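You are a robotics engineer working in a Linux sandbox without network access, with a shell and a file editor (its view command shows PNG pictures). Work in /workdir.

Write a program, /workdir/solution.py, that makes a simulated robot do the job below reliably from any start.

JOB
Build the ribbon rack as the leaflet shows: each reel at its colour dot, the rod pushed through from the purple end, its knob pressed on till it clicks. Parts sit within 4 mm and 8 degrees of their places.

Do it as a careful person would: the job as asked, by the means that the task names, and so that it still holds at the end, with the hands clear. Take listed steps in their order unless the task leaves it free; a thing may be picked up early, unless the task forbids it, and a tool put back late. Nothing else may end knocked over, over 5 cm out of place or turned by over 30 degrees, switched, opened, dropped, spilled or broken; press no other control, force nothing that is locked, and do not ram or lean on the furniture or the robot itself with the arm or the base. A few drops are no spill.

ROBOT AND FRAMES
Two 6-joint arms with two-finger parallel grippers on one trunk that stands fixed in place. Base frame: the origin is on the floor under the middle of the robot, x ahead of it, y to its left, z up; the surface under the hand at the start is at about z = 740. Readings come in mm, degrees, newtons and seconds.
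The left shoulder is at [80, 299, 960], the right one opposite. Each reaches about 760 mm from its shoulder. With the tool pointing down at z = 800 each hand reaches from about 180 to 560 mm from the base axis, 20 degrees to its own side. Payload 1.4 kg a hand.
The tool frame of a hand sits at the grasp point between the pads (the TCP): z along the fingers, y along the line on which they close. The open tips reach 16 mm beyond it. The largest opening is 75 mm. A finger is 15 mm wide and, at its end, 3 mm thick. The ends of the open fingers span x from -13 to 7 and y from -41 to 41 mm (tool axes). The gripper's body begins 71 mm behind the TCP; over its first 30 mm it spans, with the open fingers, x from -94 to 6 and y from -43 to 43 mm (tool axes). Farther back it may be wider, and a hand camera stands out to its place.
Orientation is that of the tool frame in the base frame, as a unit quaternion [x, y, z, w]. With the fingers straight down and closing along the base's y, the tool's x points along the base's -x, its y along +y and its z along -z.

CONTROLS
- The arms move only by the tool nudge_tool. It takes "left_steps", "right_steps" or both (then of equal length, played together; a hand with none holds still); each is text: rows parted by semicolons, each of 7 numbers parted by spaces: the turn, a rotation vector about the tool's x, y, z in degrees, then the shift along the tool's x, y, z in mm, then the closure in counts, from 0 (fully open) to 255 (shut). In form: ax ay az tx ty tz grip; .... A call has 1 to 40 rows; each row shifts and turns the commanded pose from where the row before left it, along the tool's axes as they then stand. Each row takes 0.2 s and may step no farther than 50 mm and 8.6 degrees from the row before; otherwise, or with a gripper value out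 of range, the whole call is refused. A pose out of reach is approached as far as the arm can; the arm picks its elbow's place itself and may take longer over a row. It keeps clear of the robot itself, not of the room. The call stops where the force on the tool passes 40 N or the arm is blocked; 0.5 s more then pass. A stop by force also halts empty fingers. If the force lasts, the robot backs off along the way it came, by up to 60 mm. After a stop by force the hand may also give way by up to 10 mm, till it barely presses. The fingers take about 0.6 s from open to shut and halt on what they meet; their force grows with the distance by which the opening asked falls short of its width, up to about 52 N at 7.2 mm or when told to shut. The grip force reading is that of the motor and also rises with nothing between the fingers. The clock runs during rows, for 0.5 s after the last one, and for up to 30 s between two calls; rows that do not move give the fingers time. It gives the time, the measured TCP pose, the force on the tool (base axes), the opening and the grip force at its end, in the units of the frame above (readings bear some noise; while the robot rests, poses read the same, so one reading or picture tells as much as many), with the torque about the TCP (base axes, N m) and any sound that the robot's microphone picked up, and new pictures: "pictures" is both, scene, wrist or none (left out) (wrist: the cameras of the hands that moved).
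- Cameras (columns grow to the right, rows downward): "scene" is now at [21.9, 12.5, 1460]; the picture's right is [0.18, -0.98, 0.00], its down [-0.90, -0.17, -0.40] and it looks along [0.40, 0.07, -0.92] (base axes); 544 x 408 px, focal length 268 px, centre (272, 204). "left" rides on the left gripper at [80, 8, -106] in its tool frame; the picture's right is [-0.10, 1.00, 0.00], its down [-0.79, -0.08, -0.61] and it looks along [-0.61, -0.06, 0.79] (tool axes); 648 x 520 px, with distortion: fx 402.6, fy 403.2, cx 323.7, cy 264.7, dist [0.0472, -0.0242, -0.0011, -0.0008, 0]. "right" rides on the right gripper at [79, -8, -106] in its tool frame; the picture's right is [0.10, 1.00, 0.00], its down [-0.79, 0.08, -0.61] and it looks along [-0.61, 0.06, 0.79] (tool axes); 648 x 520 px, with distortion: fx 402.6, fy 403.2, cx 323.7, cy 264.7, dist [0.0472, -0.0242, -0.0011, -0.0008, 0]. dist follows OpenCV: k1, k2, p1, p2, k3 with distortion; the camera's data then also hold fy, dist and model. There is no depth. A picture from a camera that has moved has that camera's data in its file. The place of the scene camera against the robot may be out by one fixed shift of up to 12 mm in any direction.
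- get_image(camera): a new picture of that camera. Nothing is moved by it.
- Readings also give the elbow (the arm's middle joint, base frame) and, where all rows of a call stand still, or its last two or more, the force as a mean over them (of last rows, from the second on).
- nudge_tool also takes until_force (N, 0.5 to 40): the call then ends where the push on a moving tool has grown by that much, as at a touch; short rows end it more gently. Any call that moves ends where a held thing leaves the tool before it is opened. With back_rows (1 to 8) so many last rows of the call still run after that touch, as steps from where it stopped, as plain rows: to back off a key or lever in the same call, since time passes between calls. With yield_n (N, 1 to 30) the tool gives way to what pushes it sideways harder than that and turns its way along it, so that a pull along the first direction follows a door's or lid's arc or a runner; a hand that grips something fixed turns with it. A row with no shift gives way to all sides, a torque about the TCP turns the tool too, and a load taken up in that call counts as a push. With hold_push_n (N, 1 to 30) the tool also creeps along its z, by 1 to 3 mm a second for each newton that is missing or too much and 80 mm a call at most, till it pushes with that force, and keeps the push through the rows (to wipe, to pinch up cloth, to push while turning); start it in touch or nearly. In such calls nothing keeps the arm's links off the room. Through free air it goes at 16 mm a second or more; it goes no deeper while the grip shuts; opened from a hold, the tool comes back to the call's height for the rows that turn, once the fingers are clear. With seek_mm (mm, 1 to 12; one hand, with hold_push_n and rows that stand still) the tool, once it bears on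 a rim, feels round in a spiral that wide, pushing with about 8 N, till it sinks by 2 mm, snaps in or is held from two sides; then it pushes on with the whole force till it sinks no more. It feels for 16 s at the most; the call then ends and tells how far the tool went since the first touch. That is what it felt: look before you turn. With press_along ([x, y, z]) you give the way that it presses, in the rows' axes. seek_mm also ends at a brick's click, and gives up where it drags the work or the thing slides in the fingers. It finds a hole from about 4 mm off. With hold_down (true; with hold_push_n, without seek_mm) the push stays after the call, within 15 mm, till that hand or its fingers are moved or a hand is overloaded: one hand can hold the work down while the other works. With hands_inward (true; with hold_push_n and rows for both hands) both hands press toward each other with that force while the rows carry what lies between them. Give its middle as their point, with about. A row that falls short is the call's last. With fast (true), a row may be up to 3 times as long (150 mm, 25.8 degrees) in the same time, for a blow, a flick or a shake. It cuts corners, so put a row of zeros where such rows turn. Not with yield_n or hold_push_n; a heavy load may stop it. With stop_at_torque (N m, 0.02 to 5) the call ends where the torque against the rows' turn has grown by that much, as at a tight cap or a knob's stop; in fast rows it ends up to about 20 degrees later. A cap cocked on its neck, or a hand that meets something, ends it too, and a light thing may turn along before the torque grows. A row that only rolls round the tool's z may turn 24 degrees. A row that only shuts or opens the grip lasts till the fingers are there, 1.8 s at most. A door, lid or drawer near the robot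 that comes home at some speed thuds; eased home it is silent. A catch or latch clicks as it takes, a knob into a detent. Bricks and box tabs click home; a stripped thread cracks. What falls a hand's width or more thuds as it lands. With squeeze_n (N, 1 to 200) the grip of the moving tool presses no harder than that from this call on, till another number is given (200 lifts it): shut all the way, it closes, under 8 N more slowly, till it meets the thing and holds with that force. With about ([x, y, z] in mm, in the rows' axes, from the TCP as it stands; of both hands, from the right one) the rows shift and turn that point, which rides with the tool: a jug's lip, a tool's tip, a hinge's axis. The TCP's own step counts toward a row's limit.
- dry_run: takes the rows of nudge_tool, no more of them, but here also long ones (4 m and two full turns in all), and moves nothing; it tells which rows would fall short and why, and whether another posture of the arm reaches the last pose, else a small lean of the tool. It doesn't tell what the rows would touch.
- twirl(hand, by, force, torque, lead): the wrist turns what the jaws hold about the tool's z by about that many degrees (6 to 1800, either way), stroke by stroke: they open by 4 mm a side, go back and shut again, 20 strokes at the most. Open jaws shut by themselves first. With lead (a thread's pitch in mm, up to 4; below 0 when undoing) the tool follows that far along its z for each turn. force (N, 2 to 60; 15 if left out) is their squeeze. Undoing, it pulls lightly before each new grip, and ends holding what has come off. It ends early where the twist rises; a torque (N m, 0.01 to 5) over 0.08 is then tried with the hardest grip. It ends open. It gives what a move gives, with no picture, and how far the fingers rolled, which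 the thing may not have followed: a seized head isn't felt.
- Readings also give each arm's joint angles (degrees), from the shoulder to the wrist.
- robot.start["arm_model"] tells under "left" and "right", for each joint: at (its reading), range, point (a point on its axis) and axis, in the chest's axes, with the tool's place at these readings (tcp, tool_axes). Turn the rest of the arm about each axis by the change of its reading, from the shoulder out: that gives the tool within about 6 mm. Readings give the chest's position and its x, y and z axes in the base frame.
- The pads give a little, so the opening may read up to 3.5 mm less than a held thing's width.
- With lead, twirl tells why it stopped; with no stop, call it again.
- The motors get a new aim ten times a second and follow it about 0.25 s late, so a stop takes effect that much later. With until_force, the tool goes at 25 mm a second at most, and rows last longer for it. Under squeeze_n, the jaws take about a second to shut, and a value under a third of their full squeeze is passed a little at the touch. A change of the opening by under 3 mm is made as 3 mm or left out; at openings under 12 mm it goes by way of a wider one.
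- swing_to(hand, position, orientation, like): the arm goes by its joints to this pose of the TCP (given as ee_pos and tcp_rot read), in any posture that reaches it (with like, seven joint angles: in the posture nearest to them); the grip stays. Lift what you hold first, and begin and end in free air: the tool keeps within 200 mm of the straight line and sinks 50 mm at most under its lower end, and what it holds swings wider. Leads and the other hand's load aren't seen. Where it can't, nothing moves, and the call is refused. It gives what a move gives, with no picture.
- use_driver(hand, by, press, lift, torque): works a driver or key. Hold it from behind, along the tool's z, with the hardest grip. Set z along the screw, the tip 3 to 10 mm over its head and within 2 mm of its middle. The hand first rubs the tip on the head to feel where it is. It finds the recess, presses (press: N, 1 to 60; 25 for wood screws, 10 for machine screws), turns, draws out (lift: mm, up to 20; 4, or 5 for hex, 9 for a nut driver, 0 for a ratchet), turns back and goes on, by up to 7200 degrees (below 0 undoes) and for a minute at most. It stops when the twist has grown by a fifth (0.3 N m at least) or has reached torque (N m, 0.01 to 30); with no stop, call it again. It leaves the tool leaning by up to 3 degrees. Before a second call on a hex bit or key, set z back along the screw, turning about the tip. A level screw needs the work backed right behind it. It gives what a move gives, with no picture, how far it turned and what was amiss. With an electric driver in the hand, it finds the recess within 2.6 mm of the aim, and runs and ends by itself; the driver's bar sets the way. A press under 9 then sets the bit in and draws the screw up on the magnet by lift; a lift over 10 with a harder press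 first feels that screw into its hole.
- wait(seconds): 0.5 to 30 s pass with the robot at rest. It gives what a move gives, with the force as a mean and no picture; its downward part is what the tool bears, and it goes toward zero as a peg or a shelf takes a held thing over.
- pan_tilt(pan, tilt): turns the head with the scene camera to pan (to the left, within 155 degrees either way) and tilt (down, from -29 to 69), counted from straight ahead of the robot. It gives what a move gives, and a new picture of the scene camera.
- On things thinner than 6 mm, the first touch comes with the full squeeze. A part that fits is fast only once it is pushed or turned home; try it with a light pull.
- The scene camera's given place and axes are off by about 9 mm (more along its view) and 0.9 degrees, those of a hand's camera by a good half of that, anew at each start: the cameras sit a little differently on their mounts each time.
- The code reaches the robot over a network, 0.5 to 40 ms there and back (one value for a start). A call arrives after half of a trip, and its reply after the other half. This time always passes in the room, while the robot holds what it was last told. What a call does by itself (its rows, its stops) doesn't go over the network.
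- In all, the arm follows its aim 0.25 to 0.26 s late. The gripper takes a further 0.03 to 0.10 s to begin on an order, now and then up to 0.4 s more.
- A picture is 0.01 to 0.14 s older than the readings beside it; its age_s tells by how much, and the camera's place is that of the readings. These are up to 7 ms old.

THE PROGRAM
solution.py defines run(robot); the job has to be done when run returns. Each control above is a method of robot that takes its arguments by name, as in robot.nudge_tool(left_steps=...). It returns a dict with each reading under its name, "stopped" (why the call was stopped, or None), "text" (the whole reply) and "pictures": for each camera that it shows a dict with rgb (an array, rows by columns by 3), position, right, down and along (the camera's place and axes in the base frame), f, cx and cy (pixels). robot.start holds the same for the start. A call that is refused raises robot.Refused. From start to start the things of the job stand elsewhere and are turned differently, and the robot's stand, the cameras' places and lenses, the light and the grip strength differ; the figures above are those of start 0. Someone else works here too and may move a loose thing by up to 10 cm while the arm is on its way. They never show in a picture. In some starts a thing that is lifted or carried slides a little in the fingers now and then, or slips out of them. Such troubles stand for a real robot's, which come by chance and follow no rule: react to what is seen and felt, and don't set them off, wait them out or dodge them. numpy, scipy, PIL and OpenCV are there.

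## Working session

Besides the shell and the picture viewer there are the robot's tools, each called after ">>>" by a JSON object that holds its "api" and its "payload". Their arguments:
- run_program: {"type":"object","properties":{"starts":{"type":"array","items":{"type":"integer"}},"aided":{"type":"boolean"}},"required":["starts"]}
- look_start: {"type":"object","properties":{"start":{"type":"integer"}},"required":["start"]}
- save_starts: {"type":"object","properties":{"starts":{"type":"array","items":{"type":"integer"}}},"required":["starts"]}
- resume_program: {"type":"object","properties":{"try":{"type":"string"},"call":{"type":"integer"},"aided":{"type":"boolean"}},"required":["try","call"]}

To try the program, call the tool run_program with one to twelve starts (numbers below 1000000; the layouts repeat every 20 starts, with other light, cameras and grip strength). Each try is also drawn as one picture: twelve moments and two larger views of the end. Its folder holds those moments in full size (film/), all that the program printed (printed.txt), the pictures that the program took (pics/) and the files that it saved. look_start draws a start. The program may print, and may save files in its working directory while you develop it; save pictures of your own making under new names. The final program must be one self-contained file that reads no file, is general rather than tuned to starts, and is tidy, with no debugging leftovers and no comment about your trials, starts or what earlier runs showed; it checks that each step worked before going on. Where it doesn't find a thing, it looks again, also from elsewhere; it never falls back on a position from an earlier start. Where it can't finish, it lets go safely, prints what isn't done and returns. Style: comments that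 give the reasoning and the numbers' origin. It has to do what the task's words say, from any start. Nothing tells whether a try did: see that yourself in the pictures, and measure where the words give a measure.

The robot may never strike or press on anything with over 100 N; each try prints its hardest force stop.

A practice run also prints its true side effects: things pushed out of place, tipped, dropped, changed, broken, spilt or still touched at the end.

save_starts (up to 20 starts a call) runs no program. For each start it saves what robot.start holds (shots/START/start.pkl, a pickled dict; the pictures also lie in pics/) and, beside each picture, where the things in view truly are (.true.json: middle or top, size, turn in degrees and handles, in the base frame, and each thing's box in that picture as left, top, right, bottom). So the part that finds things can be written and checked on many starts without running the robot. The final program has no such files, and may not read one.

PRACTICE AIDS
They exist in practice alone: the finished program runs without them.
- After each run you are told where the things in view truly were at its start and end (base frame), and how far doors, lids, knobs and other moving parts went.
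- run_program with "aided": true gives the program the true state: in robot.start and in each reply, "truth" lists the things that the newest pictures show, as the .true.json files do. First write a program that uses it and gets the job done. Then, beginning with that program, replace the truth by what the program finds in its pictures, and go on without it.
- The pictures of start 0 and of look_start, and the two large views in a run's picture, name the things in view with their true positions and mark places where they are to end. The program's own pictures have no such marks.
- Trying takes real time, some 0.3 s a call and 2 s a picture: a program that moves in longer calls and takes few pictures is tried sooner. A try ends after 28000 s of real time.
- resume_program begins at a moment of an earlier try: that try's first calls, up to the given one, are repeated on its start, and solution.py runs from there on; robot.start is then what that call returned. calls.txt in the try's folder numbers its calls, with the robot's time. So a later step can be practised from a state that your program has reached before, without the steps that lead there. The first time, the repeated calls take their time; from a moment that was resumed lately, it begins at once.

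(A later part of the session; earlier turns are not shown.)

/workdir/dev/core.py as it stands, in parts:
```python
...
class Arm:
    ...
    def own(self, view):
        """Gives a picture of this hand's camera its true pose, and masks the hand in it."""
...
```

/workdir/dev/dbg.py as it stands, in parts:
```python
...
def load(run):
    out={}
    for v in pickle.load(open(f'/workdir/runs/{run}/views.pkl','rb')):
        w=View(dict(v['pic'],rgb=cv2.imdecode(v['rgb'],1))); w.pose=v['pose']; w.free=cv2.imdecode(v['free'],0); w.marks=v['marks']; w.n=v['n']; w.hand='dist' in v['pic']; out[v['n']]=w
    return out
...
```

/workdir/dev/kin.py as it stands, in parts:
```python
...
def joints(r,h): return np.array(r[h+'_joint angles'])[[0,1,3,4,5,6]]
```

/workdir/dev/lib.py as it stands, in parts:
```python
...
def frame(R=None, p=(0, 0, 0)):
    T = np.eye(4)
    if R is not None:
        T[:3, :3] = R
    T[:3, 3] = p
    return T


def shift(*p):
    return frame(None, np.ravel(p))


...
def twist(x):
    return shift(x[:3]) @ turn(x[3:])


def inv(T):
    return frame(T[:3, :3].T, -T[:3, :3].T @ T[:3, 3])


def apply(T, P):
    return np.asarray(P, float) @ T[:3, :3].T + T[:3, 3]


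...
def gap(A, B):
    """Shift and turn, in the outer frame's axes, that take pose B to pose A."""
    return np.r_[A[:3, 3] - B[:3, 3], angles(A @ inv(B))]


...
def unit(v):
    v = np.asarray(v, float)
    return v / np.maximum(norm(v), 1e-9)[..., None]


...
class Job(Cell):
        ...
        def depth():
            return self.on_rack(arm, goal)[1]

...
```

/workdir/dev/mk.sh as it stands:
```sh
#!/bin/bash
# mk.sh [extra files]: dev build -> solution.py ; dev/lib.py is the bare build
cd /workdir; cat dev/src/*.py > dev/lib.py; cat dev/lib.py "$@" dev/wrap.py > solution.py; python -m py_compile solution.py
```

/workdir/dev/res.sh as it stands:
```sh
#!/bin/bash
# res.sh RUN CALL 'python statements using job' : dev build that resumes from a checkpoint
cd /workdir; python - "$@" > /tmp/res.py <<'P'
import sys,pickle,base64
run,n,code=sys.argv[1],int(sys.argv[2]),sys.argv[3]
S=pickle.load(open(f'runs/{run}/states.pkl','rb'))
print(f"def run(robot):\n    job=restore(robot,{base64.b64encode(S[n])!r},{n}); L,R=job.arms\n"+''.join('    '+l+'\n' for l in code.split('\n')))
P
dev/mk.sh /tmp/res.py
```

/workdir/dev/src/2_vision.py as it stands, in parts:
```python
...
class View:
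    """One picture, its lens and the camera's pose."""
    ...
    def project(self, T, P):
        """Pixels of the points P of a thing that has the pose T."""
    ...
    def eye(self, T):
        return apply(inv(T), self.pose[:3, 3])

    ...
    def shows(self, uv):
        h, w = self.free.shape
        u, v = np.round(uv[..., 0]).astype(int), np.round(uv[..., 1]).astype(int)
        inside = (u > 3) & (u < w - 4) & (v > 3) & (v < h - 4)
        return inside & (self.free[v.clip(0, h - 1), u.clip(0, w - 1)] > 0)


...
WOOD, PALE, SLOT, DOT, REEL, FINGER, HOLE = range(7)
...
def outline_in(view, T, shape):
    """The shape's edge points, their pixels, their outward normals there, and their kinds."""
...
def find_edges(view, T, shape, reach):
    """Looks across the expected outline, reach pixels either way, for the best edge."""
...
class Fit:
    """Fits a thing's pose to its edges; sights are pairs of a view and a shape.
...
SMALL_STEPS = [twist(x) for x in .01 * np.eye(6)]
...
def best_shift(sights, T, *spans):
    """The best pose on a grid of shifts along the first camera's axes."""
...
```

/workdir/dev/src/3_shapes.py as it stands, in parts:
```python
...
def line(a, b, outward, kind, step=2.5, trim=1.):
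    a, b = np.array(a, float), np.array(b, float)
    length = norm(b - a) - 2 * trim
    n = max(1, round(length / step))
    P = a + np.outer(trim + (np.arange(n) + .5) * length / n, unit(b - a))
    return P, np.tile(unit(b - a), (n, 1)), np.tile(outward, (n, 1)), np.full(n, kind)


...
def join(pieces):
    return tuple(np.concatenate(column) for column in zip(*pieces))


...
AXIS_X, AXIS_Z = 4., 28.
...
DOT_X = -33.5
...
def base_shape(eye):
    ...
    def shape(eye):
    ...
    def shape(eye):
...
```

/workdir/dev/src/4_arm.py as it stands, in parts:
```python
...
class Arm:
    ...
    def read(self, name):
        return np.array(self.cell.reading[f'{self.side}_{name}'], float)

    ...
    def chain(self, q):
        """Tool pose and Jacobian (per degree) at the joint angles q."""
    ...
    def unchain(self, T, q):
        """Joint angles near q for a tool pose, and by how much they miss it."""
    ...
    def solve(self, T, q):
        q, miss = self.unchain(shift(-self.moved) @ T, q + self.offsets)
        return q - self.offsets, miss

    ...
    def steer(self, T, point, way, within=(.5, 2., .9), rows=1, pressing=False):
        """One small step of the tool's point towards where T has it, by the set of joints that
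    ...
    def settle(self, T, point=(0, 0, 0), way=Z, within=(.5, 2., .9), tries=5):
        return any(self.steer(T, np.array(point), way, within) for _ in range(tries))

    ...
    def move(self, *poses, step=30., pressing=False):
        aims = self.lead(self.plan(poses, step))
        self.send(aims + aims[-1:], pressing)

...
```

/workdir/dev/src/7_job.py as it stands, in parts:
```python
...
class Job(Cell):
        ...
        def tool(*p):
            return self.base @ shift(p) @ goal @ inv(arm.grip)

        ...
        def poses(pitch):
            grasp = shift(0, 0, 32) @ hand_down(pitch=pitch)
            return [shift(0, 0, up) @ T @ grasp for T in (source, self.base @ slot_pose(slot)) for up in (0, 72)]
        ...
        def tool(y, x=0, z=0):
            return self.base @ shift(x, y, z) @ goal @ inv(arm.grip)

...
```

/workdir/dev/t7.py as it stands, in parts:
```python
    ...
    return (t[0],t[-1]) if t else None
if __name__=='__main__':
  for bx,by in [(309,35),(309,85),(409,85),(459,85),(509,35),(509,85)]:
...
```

```bash
cd /workdir; cat > dev/t34.py <<'E'
from dbg import *
import os
if not os.path.exists('/workdir/dev/calall.pkl'):
  ALL=[]
  for run,st,bc in (('013_start0',0,(309,35)),('013_start1',1,(409,85)),('013_start11',11,(509,35))):
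    V=load(run); S=pickle.load(open(f'/workdir/shots/{st}/start.pkl','rb')); J=pickle.load(open(f'/workdir/runs/{run}/joints.pkl','rb'))
    B=shift(*bc,765.5); out=pickle.load(open(f'/workdir/dev/cal_{st}.pkl','rb'))
    for side in ('left','right'):
        D,M=out[side]; extra=[]
        for n in ((28,30) if side=='right' else (33,35)):
            v=V[n]; j=[j for j in J if j['side']==side and j['n']<=n][-1]
            f=Fit([(v,base_shape)],best_shift([(v,base_shape)],B,(12,1),(12,1),(0,1)),(20,20,20,5,5,5),(8,5,3,2))
            if f.count>120: extra.append((n,j['q'],inv(v.pose)@f.pose,f.count))
        ALL.append((st,side,B,M,D,extra))
  pickle.dump(ALL,open('/workdir/dev/calall.pkl','wb'))
ALL=pickle.load(open('/workdir/dev/calall.pkl','rb'))
arms=[]
for st,side,B,M,D,extra in ALL:
    class R: start=pickle.load(open(f'/workdir/shots/{st}/start.pkl','rb'))
    a=getattr(Job(R()),side); arms.append(a)
print(arms[0].points,arms[0].axes,arms[0].zero,arms[1].axes)
def arms_of(a,q):
    T=np.eye(4); P=[];A=[]
    for i in range(6):
        P.append(apply(T,a.points[i])); A.append(T[:3,:3]@a.axes[i])
        R=cv2.Rodrigues(a.axes[i]*np.radians(q[i]-a.zero[i]))[0]; T=T@frame(R,a.points[i]-R@a.points[i])
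    tcp=(T@a.tool)[:3,3]
    tq=lambda i,p:np.cross(p-P[i],-Z)@A[i]
    return np.array([tq(1,P[2]),tq(2,P[3]),tq(3,tcp),tq(4,tcp)])/100
rows=[]
for k,((st,side,B,M,D,extra),a) in enumerate(zip(ALL,arms)):
    for n,q,C,c in D[:6]+[d for d in D[6:] if d[3]>150]+extra:
        T,J=a.chain(q); rows.append((k,n,q,B@inv(C)@inv(M),arms_of(a,q)))
def run(name,feat,nf):
    X0=np.zeros(54+nf)
    def mis(x):
        out=[]
        for k,n,q,T,g in rows:
            o=x[9*k:9*k+9]; dq=feat(q,g,x[54:]); out.append(gap(shift(o[6:])@arms[k].chain(q+o[:6]+dq)[0],T)/[.8,.8,.8,.2,.2,.2])
        return np.r_[np.ravel(out),(x[:54].reshape(6,9)/([2.5]*6+[15]*3)).ravel(),x[54:]/10]
    r=least_squares(mis,X0,loss='soft_l1',max_nfev=12); f=r.fun[:6*len(rows)].reshape(-1,6)
    ex=[i for i,r_ in enumerate(rows) if r_[1] in(28,30,33,35)]
    print(name,'cost',round(r.cost),r.x[54:],'extra',(f[ex]*[.8,.8,.8,.2,.2,.2]).mean(0)); return r
print(len(rows))
run('none',lambda q,g,p:0,0)
r=run('flex',lambda q,g,p:np.array([0,p[0]*g[0]+p[1]*g[1]+p[2]*g[2],p[3]*g[1]+p[4]*g[2],p[5]*g[2],p[6]*g[3],0]),7); print(r.x[:54].reshape(6,9))
r=run('gain',lambda q,g,p:p*(q-[45,30,80,55,90,0])/100,6); print(r.x[:54].reshape(6,9))
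E
time python dev/t34.py | sed 's/  */ /g'
```

```text
[[ 59.9 300. 919.3]
 [ 79.9 298.7 960.2]
 [ 114.7 296.6 1221.9]
 [ 366.1 281.1 1208.9]
 [ 405.7 278.7 1135. ]
 [ 366.3 281.3 1099.6]] [[ 0. 0. -1. ]
 [ 0.06 1. 0. ]
 [ 0.06 1. 0. ]
 [ 0.06 1. 0. ]
 [ 1. -0.06 0. ]
 [-0. -0.01 1. ]] [ 3.53 7.59 99.12 73.18 90.36 3.42] [[ 0. 0. 1. ]
 [-0.68 0.73 0. ]
 [-0.68 0.73 0. ]
 [-0.68 0.73 0. ]
 [-0.73 -0.68 -0.02]
 [ 0.02 0.01 -1. ]]
116
none cost 449 [] extra [ 0.13 -2. -0.5 0.23 0.39 -0.07]
flex cost 736 [ 0.28 -0.22 0.5 0.13 -0.38 0.62 0.22] extra [ 0.56 -2.46 0.65 0.08 0.39 0.04]
[[ 0.39 -0.74 0.68 -0.83 0.88 2.4 -0.82 -0.09 -0.28]
 [-0.67 0.6 -0.49 1.2 0.11 0.28 0.57 0.41 0.12]
 [ 0.18 -1.27 0.73 -1.59 -1.64 1.05 -0.85 0.13 -0.43]
 [-0.99 0.55 -0.53 0.76 -1.47 -5.47 1.13 -0.03 0.12]
 [-0.46 0.6 -0.33 1.29 0.85 0.62 0.43 -0.23 0.31]
 [-0.68 0.14 -0.19 0.7 -0.75 -0.37 0.41 0.07 0.14]]
gain cost 373 [-0.05 0.77 -0.1 -0.44 -0.53 -0.17] extra [ 0.1 -1.81 -0.38 0.22 0.25 -0.07]
[[ 0.34 -0.91 0.88 -1.04 1.04 2.37 -2.95 0.93 -0.87]
 [-0.53 0.14 -0.07 1.37 0.19 0.48 2.15 0.6 -1.18]
 [ 0.41 -3.82 4.24 -5.53 -0.66 1.1 -6.68 1.01 -1.93]
 [-0.78 0.38 -0.32 1.28 -1.27 -4.71 2.12 0.24 -0.88]
 [-0.28 1.16 -1.22 2.5 1.07 0.8 1.69 -0.69 0.81]
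 [-0.65 0.2 -0.31 1.27 -0.71 -0.33 1.5 0.25 -0.46]]
real	2m13.333s
user	2m13.884s
sys	0m2.574s
```

```bash
cd /workdir; cat > dev/t35.py <<'E'
src=open('/workdir/dev/t34.py').read().split("def run(")[0].replace("print(arms[0]","(arms[0]")
exec(src)
W=1/np.array([.8,.8,.8,.2,.2,.2])
X0=[]
for k in range(6):
    rr=[r for r in rows if r[0]==k]
    X0.append(least_squares(lambda x:np.r_[np.ravel([gap(shift(x[6:])@arms[k].chain(q+x[:6])[0],T)*W for _,n,q,T,g in rr]),x/([2.5]*6+[15]*3)],np.zeros(9)).x)
L=[]
for k,n,q,T,g in rows:
    x=X0[k]; a=arms[k]; F,J=a.chain(q+x[:6]); 
    Ts=[np.eye(4)]
    for i in range(6):
        R=cv2.Rodrigues(a.axes[i]*np.radians(q[i]+x[i]-a.zero[i]))[0]; Ts.append(Ts[-1]@frame(R,a.points[i]-R@a.points[i]))
    L.append(dict(k=k,n=n,q=q,g=g,J=J,F=F,r=gap(T,shift(x[6:])@F),Ts=Ts,a=a,M=ALL[k][3]))
def rot_about(p,F): 
    return np.vstack([np.radians(np.cross(np.eye(3),F[:3,3]-p)).T,np.eye(3)])
def run(name,common=None,own=None,sd=1.):
    nc=common(L[0]).shape[1] if common else 0; no=own(L[0]).shape[1] if own else 0; m=9+no
    A=np.zeros((len(L),6,6*m+nc)); 
    for i,l in enumerate(L):
        k=l['k']; A[i,:,m*k:m*k+6]=l['J']; A[i,:3,m*k+6:m*k+9]=np.eye(3)
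        if no: A[i,:,m*k+9:m*k+m]=own(l)
        if nc: A[i,:,6*m:]=common(l)
    A=(A*W[None,:,None]).reshape(-1,A.shape[2]); b=np.ravel([l['r']*W for l in L])
    s=np.r_[np.tile(np.r_[[2.5]*6,[15]*3,np.ones(no)*sd],6),[10]*nc]; x0=np.r_[np.concatenate([np.r_[x,np.zeros(no)] for x in X0]),np.zeros(nc)]
    w=np.ones(len(b))
    for _ in range(6):
        H=A.T@(A*w[:,None])+np.diag(s**-2.); x=np.linalg.solve(H,A.T@(w*b)-x0/s**2); f=b-A@x; w=1/np.sqrt(1+(f/1.5)**2)
    f=f.reshape(-1,6); ex=[i for i,l in enumerate(L) if l['n'] in(28,30,33,35)]
    print(name,'cost',round(np.sum(np.sqrt(1+f**2)-1)),x[6*m:],'+-',np.sqrt(np.diag(np.linalg.inv(H)))[6*m:],'extra rms',np.sqrt(((f[ex]/W)**2).mean(0)))
    return (x+x0)[:6*m].reshape(6,m),f
J=lambda l,i:l['J'][:,i]
flex=lambda l:np.array([J(l,1)*l['g'][0],J(l,1)*l['g'][1],J(l,1)*l['g'][2],J(l,2)*l['g'][1],J(l,2)*l['g'][2],J(l,3)*l['g'][2],J(l,4)*l['g'][3]]).T
gain=lambda l:l['J']*(l['q']-[45,30,80,55,90,0])/100
def mount(l):
    C=l['F']@l['M']; B=np.zeros((6,6)); B[:3,:3]=C[:3,:3]; B[:,3:]=rot_about(C[:3,3],l['F'])@C[:3,:3]; return B
def mmount(l): return mount(l)*([1,1,1,1,1,1] if l['a'].sign>0 else [-1,1,1,1,-1,-1])
tilt=lambda l:rot_about(l['a'].points[0],l['F'])[:,:2]
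def links(l):
    P=[apply(l['Ts'][i],l['a'].points[i]) for i in range(6)]
    return np.array([np.r_[unit(v),0,0,0] for v in (P[2]-P[1],P[3]-P[2],l['F'][:3,2])]).T
if __name__=='__main__':
  print(run('none')[0])
  print(run('flex',flex)[0])
  run('gain',gain); run('own gain',None,gain)
  run('mount common',mmount); run('own mount',None,mount,np.array([1,1,1,.3,.3,.3]))
  print(run('own tilt',None,tilt)[0][:,9:]); run('links',links); run('own links',None,links,2)
  run('own flex',None,flex,.3)
  run('flex+mount',lambda l:np.c_[flex(l),mmount(l)])
  run('flex+own mount',flex,mount,np.array([1,1,1,.3,.3,.3]))
E
time python dev/t35.py | sed 's/  */ /g'
```

```text
none cost 322 [] +- [] extra rms [1.27 1.81 1.34 0.39 0.5 0.14]
[[ -0.19 -0.33 -0.74 -0.14 0.96 1.82 -7.88 1.36 -4.22]
 [ -0.37 0.43 -0.54 1.62 0.16 0.57 2.39 -1.01 -1.76]
 [ -0.29 -0.72 0.08 -4.45 -0.75 0.41 -21.31 2.73 -1.5 ]
 [ -0.66 0.68 -1.18 2.06 -1.31 -4.65 2.37 -0.98 -3.87]
 [ -0.19 0.73 -0.4 2.21 1.09 0.87 3.89 -0.81 0.63]
 [ -0.48 0.1 -0.46 1.72 -0.7 -0.2 2.97 -0.35 -3.47]]
flex cost 232 [0.32 0.14 0.2 0.27 0.33 0.16 0.22] +- [0.03 0.26 0.1 0.28 0.15 0.12 0.11] extra rms [0.88 1.28 0.71 0.33 0.18 0.13]
[[ -0.33 -0.93 -0.66 -0.73 0.93 1.68 -7.6 0.06 -1.68]
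 [ -0.3 -1.11 -0.32 1.6 0.13 0.64 4.49 0.78 -3.39]
 [ -0.51 -1.37 -0.33 -4.6 -0.79 0.2 -21.71 1.19 -0.66]
 [ -0.58 -1.03 -1.34 2.14 -1.28 -4.56 4.07 -0.12 -6.53]
 [ -0.16 -0.26 -1.59 2.58 1.11 0.91 4. -0.82 -1.57]
 [ -0.56 -1.5 -0.82 1.83 -0.71 -0.27 4.01 1.14 -6.1 ]]
gain cost 284 [-0.2 0.76 -0.36 -1.15 -0.23 -0.22] +- [0.14 0.14 0.15 0.19 0.18 0.07] extra rms [0.78 1.19 1.27 0.37 0.24 0.15]
own gain cost 253 [] +- [] extra rms [1.03 1.22 1.46 0.36 0.28 0.24]
mount common cost 310 [-0.24 1.42 -0.87 -0.12 -0.12 0.28] +- [1.84 0.54 0.44 0.04 0.52 0.67] extra rms [1.08 1.58 1.3 0.4 0.48 0.14]
own mount cost 284 [] +- [] extra rms [1.05 1.41 1.11 0.41 0.48 0.12]
own tilt cost 220 [] +- [] extra rms [1.06 0.68 0.38 0.08 0.27 0.12]
[[ 0.28 -0.98]
 [-0.71 -0.84]
 [-0.08 -1.18]
 [-0.55 -1.06]
 [ 0.05 -1.23]
 [-0.34 -0.31]]
links cost 316 [ 1.35 -0.95 -0.71] +- [0.37 0.47 0.49] extra rms [1.28 1.9 1.16 0.38 0.51 0.14]
own links cost 304 [] +- [] extra rms [1.15 1.84 1.23 0.39 0.5 0.13]
own flex cost 222 [] +- [] extra rms [0.91 1.28 0.5 0.33 0.2 0.13]
flex+mount cost 228 [ 0.32 0.17 0.14 0.21 0.5 0.05 0.36 0.32 -1.07 1.5 -0.02 -0.17 0.21] +- [0.03 0.26 0.13 0.28 0.19 0.13 0.13 1.83 0.8 0.6 0.04 0.52 0.67] extra rms [0.73 1.39 0.72 0.33 0.18 0.13]
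flex+own mount cost 212 [0.32 0.1 0.24 0.28 0.3 0.14 0.3 ] +- [0.03 0.26 0.11 0.28 0.17 0.13 0.12] extra rms [0.71 1.25 0.63 0.36 0.17 0.12]
real	0m5.497s
user	0m5.781s
sys	0m0.080s
```

```bash
cd /workdir; cat > dev/t36.py <<'E'
exec(open('/workdir/dev/t35.py').read().split("if __name__")[0])
x,f=run('flex+own tilt',flex,tilt); print(x)
simple=lambda l:np.array([J(l,1)*(l['g'][0]+.6*l['g'][1]+.3*l['g'][2]),J(l,2)*(l['g'][1]+.6*l['g'][2]),J(l,3)*l['g'][2]+J(l,4)*l['g'][3]]).T
x,f=run('simple+own tilt',simple,tilt)
print(np.sqrt(((f/W)**2).mean(0)))
mt=lambda l:tilt(l)*[l['a'].sign,1]
run('simple+common tilt',lambda l:np.c_[simple(l),mt(l)])
run('simple+own tilt+own mount',simple,lambda l:np.c_[tilt(l),mount(l)],np.array([1,1,1,1,1,.3,.3,.3]))
run('simple+gain+own tilt',lambda l:np.c_[simple(l),gain(l)],tilt)
run('simple+links+own tilt',lambda l:np.c_[simple(l),links(l)],tilt)
ecc=lambda l:np.c_[l['J']*np.sin(np.radians(l['q'])),l['J']*np.cos(np.radians(l['q']))]
run('simple+own ecc',simple,ecc,1)
E
time python dev/t36.py | sed 's/  */ /g'
```

```text
flex+own tilt cost 185 [ 0.26 0.03 0.19 0.04 -0.06 0.34 0.36] +- [0.03 0.26 0.1 0.28 0.15 0.12 0.13] extra rms [0.8 0.7 0.48 0.11 0.15 0.11]
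[[ -0.04 -0.13 -0.04 -0.66 0.32 2.08 -4.4 2.09 -2.44 0.05 -0.95]
 [ -0.06 -0.75 0.31 1.64 -0.58 0.91 7.07 -0.65 -3.87 -0.35 -0.64]
 [ -0.26 -0.05 0.22 -4.56 -1.05 0.52 -19.69 3.09 -1.42 -0.17 -1.12]
 [ -0.25 0.06 -0.24 1.75 -1.98 -4.08 7.61 -2.39 -5.14 -0.03 -1.08]
 [ -0.12 1.07 -0.34 2.19 0.63 1.08 6.19 0.24 -1.18 -0.08 -1.3 ]
 [ -0.47 -0.82 0.01 1.62 -0.94 -0.12 4.85 0.05 -5.28 -0.09 -0.36]]
simple+own tilt cost 186 [0.24 0.06 0.33] +- [0.03 0.1 0.07] extra rms [0.82 0.62 0.45 0.1 0.16 0.11]
[0.93 0.7 0.83 0.15 0.18 0.16]
simple+common tilt cost 192 [ 0.25 0.02 0.36 0.03 -0.96] +- [0.03 0.1 0.07 0.08 0.1 ] extra rms [0.81 0.67 0.62 0.2 0.15 0.12]
simple+own tilt+own mount cost 171 [0.24 0.08 0.34] +- [0.03 0.11 0.07] extra rms [0.63 0.63 0.43 0.1 0.17 0.11]
simple+gain+own tilt cost 177 [ 0.06 0.17 0.24 -0.48 0.74 0.39 0.3 -0.62 -0.17] +- [0.17 0.12 0.1 0.14 0.59 0.15 0.24 0.2 0.07] extra rms [0.67 0.63 0.52 0.08 0.17 0.13]
simple+links+own tilt cost 182 [ 0.29 0.12 0.35 -0.59 1.55 0.91] +- [0.03 0.1 0.07 0.4 0.47 0.53] extra rms [1.03 0.75 0.4 0.12 0.17 0.11]
simple+own ecc cost 191 [0.44 0.57 0.34] +- [0.15 0.14 0.1 ] extra rms [0.95 1.19 0.77 0.29 0.1 0.19]
real	0m5.407s
user	0m5.620s
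sys	0m0.119s
```

```bash
cd /workdir; cat > dev/t36.py <<'E'
exec(open('/workdir/dev/t35.py').read().split("if __name__")[0])
simple=lambda l:np.array([J(l,1)*(l['g'][0]+.6*l['g'][1]+.3*l['g'][2]),J(l,2)*(l['g'][1]+.6*l['g'][2]),J(l,3)*l['g'][2]+J(l,4)*l['g'][3]]).T
def vb(l):
    b=ALL[l['k']][2][:3,3]; c=(l['F']@l['M'])[:3,3]; d=b-c; ax=unit(np.cross(Z,d))
    return np.c_[rot_about(b,l['F'])@ax, np.r_[d/100,0,0,0]]
def wy(l): return rot_about(ALL[l['k']][2][:3,3],l['F'])[:,1:2]
x,f=run('simple+viewbias',lambda l:np.c_[simple(l),vb(l)])
x,f=run('simple+viewbias+wy',lambda l:np.c_[simple(l),vb(l),wy(l)]); print(x)
x,f=run('simple+wy',lambda l:np.c_[simple(l),wy(l)]); print(x)
x,f=run('simple+viewbias+own tilt',lambda l:np.c_[simple(l),vb(l)],tilt); print(x[:,9:])
for k in range(6): print(k,(f/W)[[l['k']==k for l in L]].std(0))
E
time python dev/t36.py | sed 's/  */ /g'
```

```text
simple+viewbias cost 232 [ 0.31 0.51 0.3 -0.09 0.22] +- [0.03 0.09 0.07 0.03 0.09] extra rms [0.98 1. 0.97 0.29 0.21 0.13]
simple+viewbias+wy cost 191 [ 0.24 0.02 0.35 0.03 -0.13 -1.02] +- [0.03 0.1 0.07 0.03 0.09 0.09] extra rms [0.74 0.74 0.61 0.19 0.15 0.12]
[[ -0.08 -0.38 0.1 -0.73 0.3 2.04 -1.54 1.74 1.79]
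 [ -0. -0.54 0.33 1.68 -0.61 0.97 10.38 -0.65 -0.21]
 [ -0.33 -0.56 0.32 -4.56 -1.18 0.47 -16.86 2.89 4.4 ]
 [ -0.34 -0.22 -0.38 1.9 -1.93 -4.18 9.74 -1.85 -0. ]
 [ -0.17 0.48 -0.37 2.31 0.65 1.02 8.87 -0.31 5.73]
 [ -0.45 -0.49 0.05 1.62 -1.21 -0.03 8.51 -0.33 1.95]]
simple+wy cost 192 [ 0.25 0.03 0.36 -0.97] +- [0.03 0.1 0.06 0.08] extra rms [0.81 0.67 0.61 0.2 0.16 0.12]
[[ -0.08 -0.36 0.01 -0.69 0.34 2.03 -1.98 1.82 1.93]
 [ -0.01 -0.55 0.31 1.67 -0.59 0.96 10.05 -0.67 0.08]
 [ -0.34 -0.54 0.23 -4.53 -1.15 0.46 -17.33 2.94 4.53]
 [ -0.32 -0.24 -0.35 1.86 -1.9 -4.17 9.63 -1.96 0.34]
 [ -0.17 0.5 -0.46 2.33 0.68 1.01 8.4 -0.21 5.94]
 [ -0.46 -0.49 -0.02 1.64 -1.18 -0.04 8.1 -0.34 2.08]]
simple+viewbias+own tilt cost 186 [ 0.24 0.06 0.33 0.01 -0.08] +- [0.03 0.1 0.07 0.04 0.09] extra rms [0.79 0.68 0.43 0.1 0.16 0.11]
[[ 0.08 -0.95]
 [-0.37 -0.65]
 [-0.15 -1.11]
 [-0.09 -1.11]
 [-0.06 -1.29]
 [-0.12 -0.39]]
0 [0.46 0.48 0.56 0.13 0.07 0.18]
1 [0.74 0.45 0.35 0.09 0.13 0.13]
2 [0.43 0.61 0.53 0.16 0.09 0.19]
3 [0.91 0.61 0.65 0.12 0.12 0.14]
4 [1.84 1.24 1.93 0.28 0.47 0.21]
5 [0.9 0.92 0.66 0.17 0.12 0.16]
real	0m5.450s
user	0m5.714s
sys	0m0.068s
```

```bash
cd /workdir; cat > dev/t36.py <<'E'
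exec(open('/workdir/dev/t35.py').read().split("if __name__")[0])
simple=lambda l:np.array([J(l,1)*(l['g'][0]+.6*l['g'][1]+.3*l['g'][2]),J(l,2)*(l['g'][1]+.6*l['g'][2]),J(l,3)*l['g'][2]+J(l,4)*l['g'][3]]).T
def wy(l): return rot_about(ALL[l['k']][2][:3,3],l['F'])[:,1:2]
S=pickle.load(open('/workdir/shots/0/start.pkl','rb')); v=View(S['pictures']['left'])
for l,row in zip(L,rows):
    B=ALL[l['k']][2]; v.pose=row[3]@l['M']; P,uv,n,kind=outline_in(v,B,base_shape); ok=v.shows(uv); P,n,kind,uv=P[ok],n[ok],kind[ok],uv[ok]
    Jp=np.array([np.sum((v.project(B@s,P)-uv)*n,1) for s in SMALL_STEPS]).T/.01
    cols=[]
    for dP in (P*[.01,0,0],np.outer(P[:,2]<-1,-Z),np.outer(kind==DOT,Z)):
        d=np.sum((v.project(B,P+dP*.1)-uv)*n,1)*10; t=np.linalg.lstsq(Jp,d,rcond=None)[0]   # fitted base = B@twist(t)
        cols.append(gap(B@inv(twist(t*.01))@inv(B)@l['F'],l['F'])*100)
    l['bm']=np.array(cols).T
x,f=run('simple+xscale',lambda l:np.c_[simple(l),l['bm'][:,:1]])
x,f=run('simple+model',lambda l:np.c_[simple(l),l['bm']])
x,f=run('simple+model+wy',lambda l:np.c_[simple(l),l['bm'],wy(l)])
print(np.mean([l['bm'] for l in L],0))
E
time python dev/t36.py | sed 's/  */ /g'
```

```text
simple+xscale cost 213 [ 0.29 0.49 0.24 -0.41] +- [0.03 0.09 0.06 0.05] extra rms [1.4 0.91 0.75 0.33 0.16 0.13]
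simple+model cost 174 [ 0.18 0.19 0.24 -0.47 0.02 0.99] +- [0.03 0.1 0.07 0.05 0.16 0.1 ] extra rms [0.92 0.69 0.49 0.15 0.13 0.14]
simple+model+wy cost 173 [ 0.19 0.13 0.26 -0.4 0.1 0.79 -0.24] +- [0.03 0.1 0.07 0.06 0.17 0.15 0.14] extra rms [0.88 0.66 0.49 0.16 0.13 0.14]
[[ 1.35 0.12 -1.32]
 [ 0.04 0. 0.01]
 [-0.94 -0.29 -0.76]
 [-0.02 0.01 0.01]
 [ 0.45 -0.05 -0.68]
 [ 0.01 0. 0.01]]
real	0m5.754s
user	0m5.934s
sys	0m0.092s
```

```bash
cd /workdir; cat > dev/t37.py <<'E'
exec(open('/workdir/dev/t35.py').read().split("if __name__")[0])
simple=lambda l:np.array([J(l,1)*(l['g'][0]+.6*l['g'][1]+.3*l['g'][2]),J(l,2)*(l['g'][1]+.6*l['g'][2]),J(l,3)*l['g'][2]+J(l,4)*l['g'][3]]).T
VV={st:load(f'013_start{st}') for st in (0,1,11)}
names='halfw halfl height sx0 sx1 we wd ye y1 y2 slotz dotx dotr dotp dotz bW bS bD'.split()
def fields(P,out,kind):
    W_,S_,D_=kind==WOOD,kind==SLOT,kind==DOT; sg=np.sign; o=lambda m,v:np.asarray(m)[:,None]*v
    xe=W_&(abs(abs(P[:,0])-44)<.01); ye=W_&(abs(abs(P[:,1])-100)<.01); ay=abs(P[:,1]); side=S_&(abs(out[:,1])>.5); sy=np.outer(sg(P[:,1]),Y)
    return [o(xe,np.outer(sg(P[:,0]),X)),o(ye,sy),o(P[:,2]<-1,-Z),o(S_&(out[:,0]<-.5),X),o(S_&(out[:,0]>.5),X),o(side&(ay>65),out/2),o(side&(ay<65),out/2),
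            o(S_&(ay>65),sy),o(S_&(ay>30)&(ay<65),sy),o(S_&(ay<30),sy),o(S_,Z),o(D_,X),o(D_,out),o(D_,np.outer(np.round(P[:,1]/31.1),Y)),o(D_,Z)]
use=[]
for l,row in zip(L,rows):
    if l['n']>35: continue
    st=ALL[l['k']][0]; B=ALL[l['k']][2]; v=VV[st][l['n']]; v.pose=row[3]@l['M']
    P0,al,out,kind=base_shape(v.eye(B)); seen=v.shows(v.project(B,P0)); out,kind=out[seen],kind[seen]
    P,e,n,w=find_edges(v,B,base_shape,2); uv=v.project(B,P); r=np.sum((e-uv)*n,1); ok=(w>.3)&(abs(r)<1.2)
    Jp=np.array([np.sum((v.project(B@s,P)-uv)*n,1) for s in SMALL_STEPS]).T/.01
    Jm=np.array([np.sum((v.project(B,P+d*.1)-uv)*n,1)*10 for d in fields(P,out,kind)]+[kind==k for k in(WOOD,SLOT,DOT)],float).T
    l['e']=(Jp[ok],Jm[ok],r[ok],kind[ok],P[ok],out[ok]); l['H']=np.array([gap(B@inv(twist(t))@inv(B)@l['F'],l['F'])*100 for t in .01*np.eye(6)]).T
    use.append(l)
def solve(free,sig=.6,arm=1.):
    nm=len(names); N=54+3+nm+6*len(use); A=[];b=[]
    for i,l in enumerate(use):
        Jp,Jm,r=l['e'][:3]; a=np.zeros((len(r),N)); a[:,57:57+nm]=Jm; a[:,57+nm+6*i:63+nm+6*i]=Jp; A.append(a/sig); b.append(r/sig)
        k=l['k']; a=np.zeros((6,N)); a[:,9*k:9*k+6]=l['J']; a[:3,9*k+6:9*k+9]=np.eye(3); a[:,54:57]=simple(l); a[:,57+nm+6*i:63+nm+6*i]=-l['H']
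        w=arm/np.array([.6,.6,.6,.14,.14,.14])*(.3 if k==4 else 1); A.append(a*w[:,None]); b.append(l['r']*w)
    A=np.vstack(A); b=np.concatenate(b); s=np.r_[np.tile([2.5]*6+[15]*3,6),[.5]*3,[1 if n in free else 1e-4 for n in names],[50]*6*len(use)]; x0=np.zeros(N); x0[:54]=np.ravel(X0)
    H=A.T@A+np.diag(s**-2.); x=np.linalg.solve(H,A.T@b-x0/s**2); sd=np.sqrt(np.diag(np.linalg.inv(H))); f=b-A@x
    print('chi2',round(f@f),len(f),'flex',x[54:57],' '.join(f'{n}={v:.2f}({e:.2f})' for n,v,e in zip(names,x[57:],sd[57:]) if n in free))
    fa=[];i=0
    for l in use: i+=len(l['e'][2]); fa.append(f[i:i+6]); i+=6
    print('   arm rms',np.sqrt(np.mean(np.square(fa),0))*[.6,.6,.6,.14,.14,.14]/arm)
    return x
solve([]); solve([n for n in names if n not in('halfl','bW','bS','bD')]); solve([n for n in names if n not in('halfl',)]); x=solve(names)
E
time python dev/t37.py | sed 's/  */ /g'
```

```text
chi2 1948 13543 flex [0.47 0.94 0.09] 
 arm rms [0.62 0.51 0.59 0.1 0.12 0.12]
chi2 1525 13543 flex [0.34 0.67 0.07] halfw=-0.23(0.02) height=0.05(0.07) sx0=0.13(0.03) sx1=0.06(0.03) we=-0.04(0.02) wd=-0.03(0.02) ye=-0.02(0.02) y1=-0.08(0.01) y2=-0.03(0.01) slotz=-0.14(0.03) dotx=0.14(0.03) dotr=-0.06(0.01) dotp=-0.05(0.01) dotz=0.26(0.05)
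 arm rms [0.54 0.48 0.39 0.1 0.11 0.11]
chi2 1467 13543 flex [0.33 0.68 0.07] halfw=-0.27(0.03) height=-0.04(0.07) sx0=0.02(0.04) sx1=0.18(0.04) we=0.15(0.04) wd=0.18(0.05) ye=0.02(0.03) y1=-0.06(0.02) y2=-0.02(0.01) slotz=-0.06(0.04) dotx=0.12(0.03) dotr=0.09(0.03) dotp=-0.03(0.01) dotz=0.35(0.06) bW=0.13(0.06) bS=-0.15(0.03) bD=-0.25(0.05)
 arm rms [0.54 0.48 0.39 0.1 0.11 0.11]
chi2 1462 13543 flex [0.31 0.7 0.08] halfw=-0.15(0.06) halfl=0.23(0.11) height=0.01(0.08) sx0=-0.01(0.04) sx1=0.22(0.04) we=0.18(0.05) wd=0.20(0.05) ye=0.18(0.09) y1=0.04(0.05) y2=0.01(0.02) slotz=-0.07(0.04) dotx=0.05(0.04) dotr=0.11(0.03) dotp=0.03(0.03) dotz=0.35(0.06) bW=0.09(0.06) bS=-0.16(0.03) bD=-0.25(0.05)
 arm rms [0.53 0.46 0.4 0.1 0.11 0.11]
real	0m11.810s
user	0m8.210s
sys	0m4.083s
```

```bash
cd /workdir; python - <<'E'
s=open('dev/t37.py').read().split("solve([]);")[0]
s+='''
fr=[n for n in names if n not in('halfl','bW','bS','bD')]
simple=lambda l:np.array([-J(l,1)*l['J'][2,1],-J(l,2)*l['J'][2,2],-J(l,3)*l['J'][2,3]-J(l,4)*l['J'][2,4]]).T
x=solve(fr); print(x[:54].reshape(6,9))
simple=lambda l:np.array([J(l,1)*l['g'][0],J(l,1)*l['g'][1]+J(l,2)*l['g'][1],J(l,1)*l['g'][2]+J(l,2)*l['g'][2]]).T
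x=solve(fr); print(x[:54].reshape(6,9))
simple=lambda l:np.zeros((6,3))
x=solve(fr)
'''
open('dev/t38.py','w').write(s)
E
python dev/t38.py | sed 's/  */ /g'
```

```text
chi2 1533 13543 flex [ 0.17 0.13 -0.01] halfw=-0.23(0.02) height=0.06(0.07) sx0=0.13(0.03) sx1=0.06(0.03) we=-0.04(0.02) wd=-0.03(0.02) ye=-0.02(0.02) y1=-0.08(0.01) y2=-0.03(0.01) slotz=-0.14(0.03) dotx=0.13(0.03) dotr=-0.06(0.01) dotp=-0.05(0.01) dotz=0.26(0.05)
 arm rms [0.54 0.52 0.42 0.1 0.11 0.11]
[[ 0.28 -0.85 0.57 -0.77 -0.3 0.17 4.75 -0.29 4.28]
 [ 0.09 -1.49 0.35 -0.2 -0.42 0.06 3.58 1.42 0.55]
 [ 0.09 -0.84 -0.03 -0.36 -0.19 0.01 3.1 0.18 3.2 ]
 [ 0.34 -2.27 0.76 -0.06 -0.25 0.44 6.05 1.17 -1.05]
 [-0.09 -1.03 -0.04 -0.44 -0.22 -0.15 1.94 -0.43 4.16]
 [ 0.18 -2.11 0.3 0.19 -0.11 0.24 4.8 1.15 -1.37]]
chi2 1528 13543 flex [0.36 0.21 0.24] halfw=-0.22(0.02) height=0.06(0.07) sx0=0.13(0.03) sx1=0.06(0.03) we=-0.04(0.02) wd=-0.03(0.02) ye=-0.02(0.02) y1=-0.08(0.01) y2=-0.03(0.01) slotz=-0.14(0.03) dotx=0.13(0.03) dotr=-0.06(0.01) dotp=-0.05(0.01) dotz=0.26(0.05)
 arm rms [0.53 0.5 0.4 0.1 0.11 0.11]
[[ 0.28 -0.72 0.59 -0.67 -0.29 0.18 4.91 -0.43 3.78]
 [ 0.11 -1.45 0.35 -0.07 -0.41 0.07 3.83 1.67 -0.2 ]
 [ 0.09 -0.73 0.03 -0.24 -0.19 0.01 3.39 0.04 2.49]
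 [ 0.38 -2.34 0.86 0.04 -0.24 0.48 6.66 1.44 -2.08]
 [-0.09 -1.05 0.01 -0.36 -0.21 -0.14 2.31 -0.58 3.34]
 [ 0.19 -2.12 0.37 0.25 -0.11 0.25 5.13 1.32 -2.09]]
chi2 1633 13543 flex [0. 0. 0.] halfw=-0.25(0.02) height=-0.01(0.07) sx0=0.19(0.03) sx1=0.07(0.03) we=-0.04(0.02) wd=-0.03(0.02) ye=-0.03(0.02) y1=-0.08(0.01) y2=-0.03(0.01) slotz=-0.14(0.03) dotx=0.18(0.02) dotr=-0.06(0.01) dotp=-0.05(0.01) dotz=0.34(0.05)
 arm rms [0.58 0.65 0.55 0.13 0.15 0.11]
```

```bash
cd /workdir; cat > dev/ed.py <<'E'
def sub(f,a,b,n=1):
    f='/workdir/dev/src/'+{'1':'1_geo.py','2':'2_vision.py','3':'3_shapes.py','4':'4_arm.py','5':'5_find.py','6':'6_cell.py','7':'7_job.py'}.get(str(f),str(f))
    s=open(f).read(); assert a in s,(f,a); open(f,'w').write(s.replace(a,b,n))
E
python - <<'E'
import sys; sys.path.insert(0,'/workdir/dev')
from ed import sub
sub(3,"PITCH = 31.1\nAXIS_X, AXIS_Z = 4., 28.\nSLOT_Y = (80.65, 46.65, 15.55, -15.55, -46.65, -80.65)","PITCH = 31.05\nAXIS_X, AXIS_Z = 4.1, 28.\nSLOT_Y = (80.63, 46.57, 15.52, -15.52, -46.57, -80.63)")
sub(3,"DOT_X = -33.5","DOT_X = -33.36")
sub(3,"np.array([[44, 100, 0], [44, -100, 0], [-44, -100, 0], [-44, 100, 0.]])","np.array([[1, 1, 0], [1, -1, 0], [-1, -1, 0], [-1, 1, 0]]) * [43.77, 100, 0]")
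sub(3,"outward = unit(a + b)","outward = unit(a + b)")
sub(3,"line([AXIS_X - 15.5, side, 0], [AXIS_X + 15.5, side, 0], s * Y, SLOT, 3)","line([AXIS_X - 15.5, side, -.14], [AXIS_X + 15.5, side, -.14], s * Y, SLOT, 3)")
sub(3,"line([end, y - width / 2, 0], [end, y + width / 2, 0], s * X, SLOT, 2)","line([end, y - width / 2, -.14], [end, y + width / 2, -.14], s * X, SLOT, 2)")
sub(3,"np.array([DOT_X, y, 0]), 6.9","np.array([DOT_X, y, .26]), 6.84")
sub(4,"""    def pose(self, q=None):
        return shift(self.moved) @ self.chain((self.q() if q is None else q) + self.offsets)[0]

    def solve(self, T, q):
        q, miss = self.unchain(shift(-self.moved) @ T, q + self.offsets)
        return q - self.offsets, miss
""","""    def bend(self, q):
        \"\"\"By how much the links stand off the angles q.\"\"\"
        return self.offsets - SAG * self.chain(q)[1][2]

    def pose(self, q=None):
        q = self.q() if q is None else q
        return shift(self.moved) @ self.chain(q + self.bend(q))[0]

    def solve(self, T, q):
        for _ in range(2):
            bend = self.bend(q)
            q, miss = self.unchain(shift(-self.moved) @ T, q + bend)
            q = q - bend
        return q, miss

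    def learn(self, sights):
        \"\"\"Sets offsets and shift from pairs of joint angles and true tool poses.\"\"\"
        def misses(x):
            self.offsets, self.moved = x[:6], x[6:]
            out = [gap(self.pose(q), T) / [.7, .7, .7, .15, .15, .15] for q, T in sights]
            return np.r_[np.ravel(out), x[:6] / 2.5, x[6:] / 15]
        return misses(least_squares(misses, np.r_[self.offsets, self.moved], loss='soft_l1', f_scale=2).x)
""")
sub(4,"# N m per degree","# Degrees by which a link sags beyond its encoder, per mm that a degree of its joint lowers the tool.\nSAG = np.array([0, .17, .13, 0, 0, 0])\n# N m per degree")
sub(4,"T, J = self.chain(self.q() + self.offsets)","T, J = self.chain(self.q() + self.bend(self.q()))")
sub(6,"""
            def misses(x):
                out = [gap(shift(x[6:]) @ arm.chain(q + x[:6])[0], T) / [.8, .8, .8, .2, .2, .2]
                       for q, T in sights]
                return np.r_[np.ravel(out), x[:6] / 2.5, x[6:] / 15]
            x = least_squares(misses, np.zeros(9)).x
            arm.offsets, arm.moved = x[:6], x[6:]
        return len(sights), abs(misses(x)[:-9]).max()
""","""            miss = arm.learn(sights)
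        return len(sights), abs(miss[:-9]).max()
""")
sub(6,"(85, 20, 0, 280), (30, 30, 20, 240), (0, 5, -40, 230)):","(85, 20, 0, 280), (75, 40, 30, 390), (30, 30, 20, 240), (0, 5, -40, 230)):")
E
dev/mk.sh; cat > dev/t39.py <<'E'
from dbg import *
import time
ALL=pickle.load(open('/workdir/dev/calall.pkl','rb'))
for st,side,B,M,D,extra in ALL:
    class R: start=pickle.load(open(f'/workdir/shots/{st}/start.pkl','rb'))
    a=getattr(Job(R()),side); V=load(f'013_start{st}'); S=[]
    for n,q,C,c in D[:6]+extra:
        v=V[n]; v.pose=B@inv(C); f=Fit([(v,base_shape)],B,(20,20,20,5,5,5),(3,2)); S.append((q,B@inv(f.pose)@v.pose@inv(M)))
    t=time.time(); a.learn(S[:6]); e6=gap(a.pose(S[-1][0]),S[-1][1]); m=a.learn(S); print(st,side,a.offsets,a.moved,abs(m[:-9]).max().round(1),'extra by 6:',e6,round(time.time()-t,1))
    if st==0:
        s=pickle.loads(pickle.load(open('/workdir/runs/013_start0/states.pkl','rb'))[367]); d=s['arms'][side=='right']; d['offsets'],d['moved']=a.offsets,a.moved
        pickle.dump({367:pickle.dumps(s)},open('/workdir/runs/013_start0/states.pkl','wb'))
        if side=='right': J=pickle.load(open('/workdir/runs/013_start0/joints.pkl','rb')); print('rod pose',a.pose(J[-1]['q'])[:3,3])
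E
python dev/t39.py | sed 's/  */ /g'
```

```text
0 left [-0.01 -1.14 0.11 -1.22 0.65 1.88] [-3.47 0.77 0.98] 1.7 extra by 6: [-2.51 -0.75 -0.05 0.23 0.13 -0.15] 1.4
0 right [-0.28 -1.1 0.03 1.23 -0.24 0.62] [ 6.01 0.75 -0.75] 1.9 extra by 6: [-2.99 0.12 -0.72 0.11 0.01 -0.05] 1.1
rod pose [ 317.76 -280.23 804.44]
1 left [-0.3 -1.35 -0.01 -4.87 -0.98 0.34] [-19.01 2.67 2.04] 2.4 extra by 6: [-1.68 -1.54 0.9 0.39 0.08 -0.16] 1.3
1 right [-0.27 -1.55 -0.3 1.82 -1.54 -4.13] [ 8.54 0.04 -3.88] 2.2 extra by 6: [-0.11 -0.77 -1.01 -0.08 -0.06 0.06] 1.3
11 left [-0.34 -0.45 -0.75 2.11 0.86 0.69] [ 5.58 -1.4 2.22] 9.4 extra by 6: [-3.42 2.03 0.15 0.32 0.21 -0.23] 1.1
11 right [-0.27 -1.9 -0.23 1.86 -0.82 0.08] [ 7.84 0.48 -4.29] 1.9 extra by 6: [-2.61 0.25 1.17 0.15 -0.26 -0.25] 1.3
```

```bash
cd /workdir; python - <<'E'
import sys; sys.path.insert(0,'/workdir/dev')
from ed import sub
sub(7,"arm.settle(tool(entry - 5, dx, dz)","arm.settle(tool(entry - 7, dx, dz)")
sub(7,"arm.steer(tool(entry + 7, dx, dz)","arm.steer(tool(entry + 9, dx, dz)")
sub(7,"if depth() > entry + 3.5:","if depth() > entry + 5:")
sub(7,"arm.move(tool(entry - 8), step=5)","arm.move(tool(entry - 10), step=5)")
sub(7,"""            spread[5] = .7
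""","""            spread[[1, 2, 5]] = 2, 2, .7
""")
E
dev/res.sh 013_start0 367 'b=(309,35)
lay={ROD:[(134,-28,766)],KNOB:[(134,158,759)]}
job.find=lambda k: Part(k,shift(np.array(lay[k].pop(0))+[b[0],b[1],0]))
job.thread_rod(); job.press_knob()
for a in job.arms: job.park(a)
job.view_from(L,job.base[:3,3],0,25,260)'
```

```text
(no output)
```

>>> {"api": "resume_program", "payload": {"try": "013_start0", "call": 367}}

```text
start 0: the program ran to its end; ended at 535 s after 58 calls; force stops 0; side effects: ribbon rod is still touched; picture: runs/014_start0/film.png
truly, at the start (base frame, mm): rack divider middle [228.0, -170.0, 777.0], turned -90.0 degrees; end plate middle [228.0, -220.0, 777.0], turned -90.0 degrees; rack divider middle [228.0, -270.0, 777.0], turned -90.0 degrees; rack divider middle [328.0, -170.0, 777.0], turned -90.0 degrees; rack divider middle [328.0, -220.0, 777.0], turned -90.0 degrees; end plate middle [328.0, -270.0, 777.0], turned -90.0 degrees; ribbon reel middle [238.0, 265.0, 776.0], turned 179.0 degrees; ribbon reel middle [343.0, 265.0, 776.0], turned 178.0 degrees; ribbon reel middle [238.0, 315.0, 776.0], turned 179.0 degrees; ribbon reel middle [343.0, 315.0, 776.0], turned 178.0 degrees; ribbon reel middle [238.0, 215.0, 776.0], turned 178.0 degrees; rack rod middle [443.0, 7.0, 766.0], turned 0.0 degrees; end knob middle [443.0, 193.0, 759.0], turned -93.0 degrees; rack base middle [309.0, 35.0, 761.0], turned -90.0 degrees; ribbon project board middle [323.0, 20.0, 753.0], turned -90.0 degrees; leaflet middle [614.0, 42.0, 873.0], turned -92.0 degrees
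truly, at the end (base frame, mm): rack divider middle [313.0, 82.0, 781.0], turned -90.0 degrees; end plate middle [312.0, 117.0, 782.0], turned -90.0 degrees; rack divider middle [313.0, 51.0, 780.0], turned -90.0 degrees; rack divider middle [313.0, 20.0, 780.0], turned -90.0 degrees; rack divider middle [313.0, -11.0, 780.0], turned -90.0 degrees; end plate middle [313.0, -45.0, 780.0], turned -90.0 degrees; ribbon reel middle [313.0, 99.0, 794.0], turned 180.0 degrees; ribbon reel middle [313.0, 68.0, 794.0], turned 180.0 degrees; ribbon reel middle [313.0, 36.0, 794.0], turned 180.0 degrees; ribbon reel middle [313.0, 5.0, 794.0], turned 180.0 degrees; ribbon reel middle [313.0, -25.0, 794.0], turned 180.0 degrees; rack rod middle [312.0, 27.0, 795.0], turned -4.0 degrees; end knob middle [443.0, 193.0, 759.0], turned -90.0 degrees; ribbon project board middle [323.0, 20.0, 753.0], turned -90.0 degrees; rack base middle [309.0, 35.0, 761.0], turned -90.0 degrees; leaflet middle [614.0, 42.0, 873.0], turned -92.0 degrees
                     ~~~~~~~~~~~~~~^^
  File "solution.py", line 1148, in press_knob
    self.take_round(arm, part, 4.5, (0, 10, 35))
    ~~~~~~~~~~~~~~~^^^^^^^^^^^^^^^^^^^^^^^^^^^^^
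  File "solution.py", line 1088, in take_round
    self.take(arm, part, shift(0, y, up) @ aspect, 5, aside)
    ~~~~~~~~~^^^^^^^^^^^^^^^^^^^^^^^^^^^^^^^^^^^^^^^^^^^^^^^
  File "solution.py", line 935, in take
    self.refine(arm, part)
    ~~~~~~~~~~~^^^^^^^^^^^
  File "solution.py", line 927, in refine
    raise Trouble(f'the {part.kind.name} is not where it was')
<run_path>.Trouble: the knob is not where it was
```

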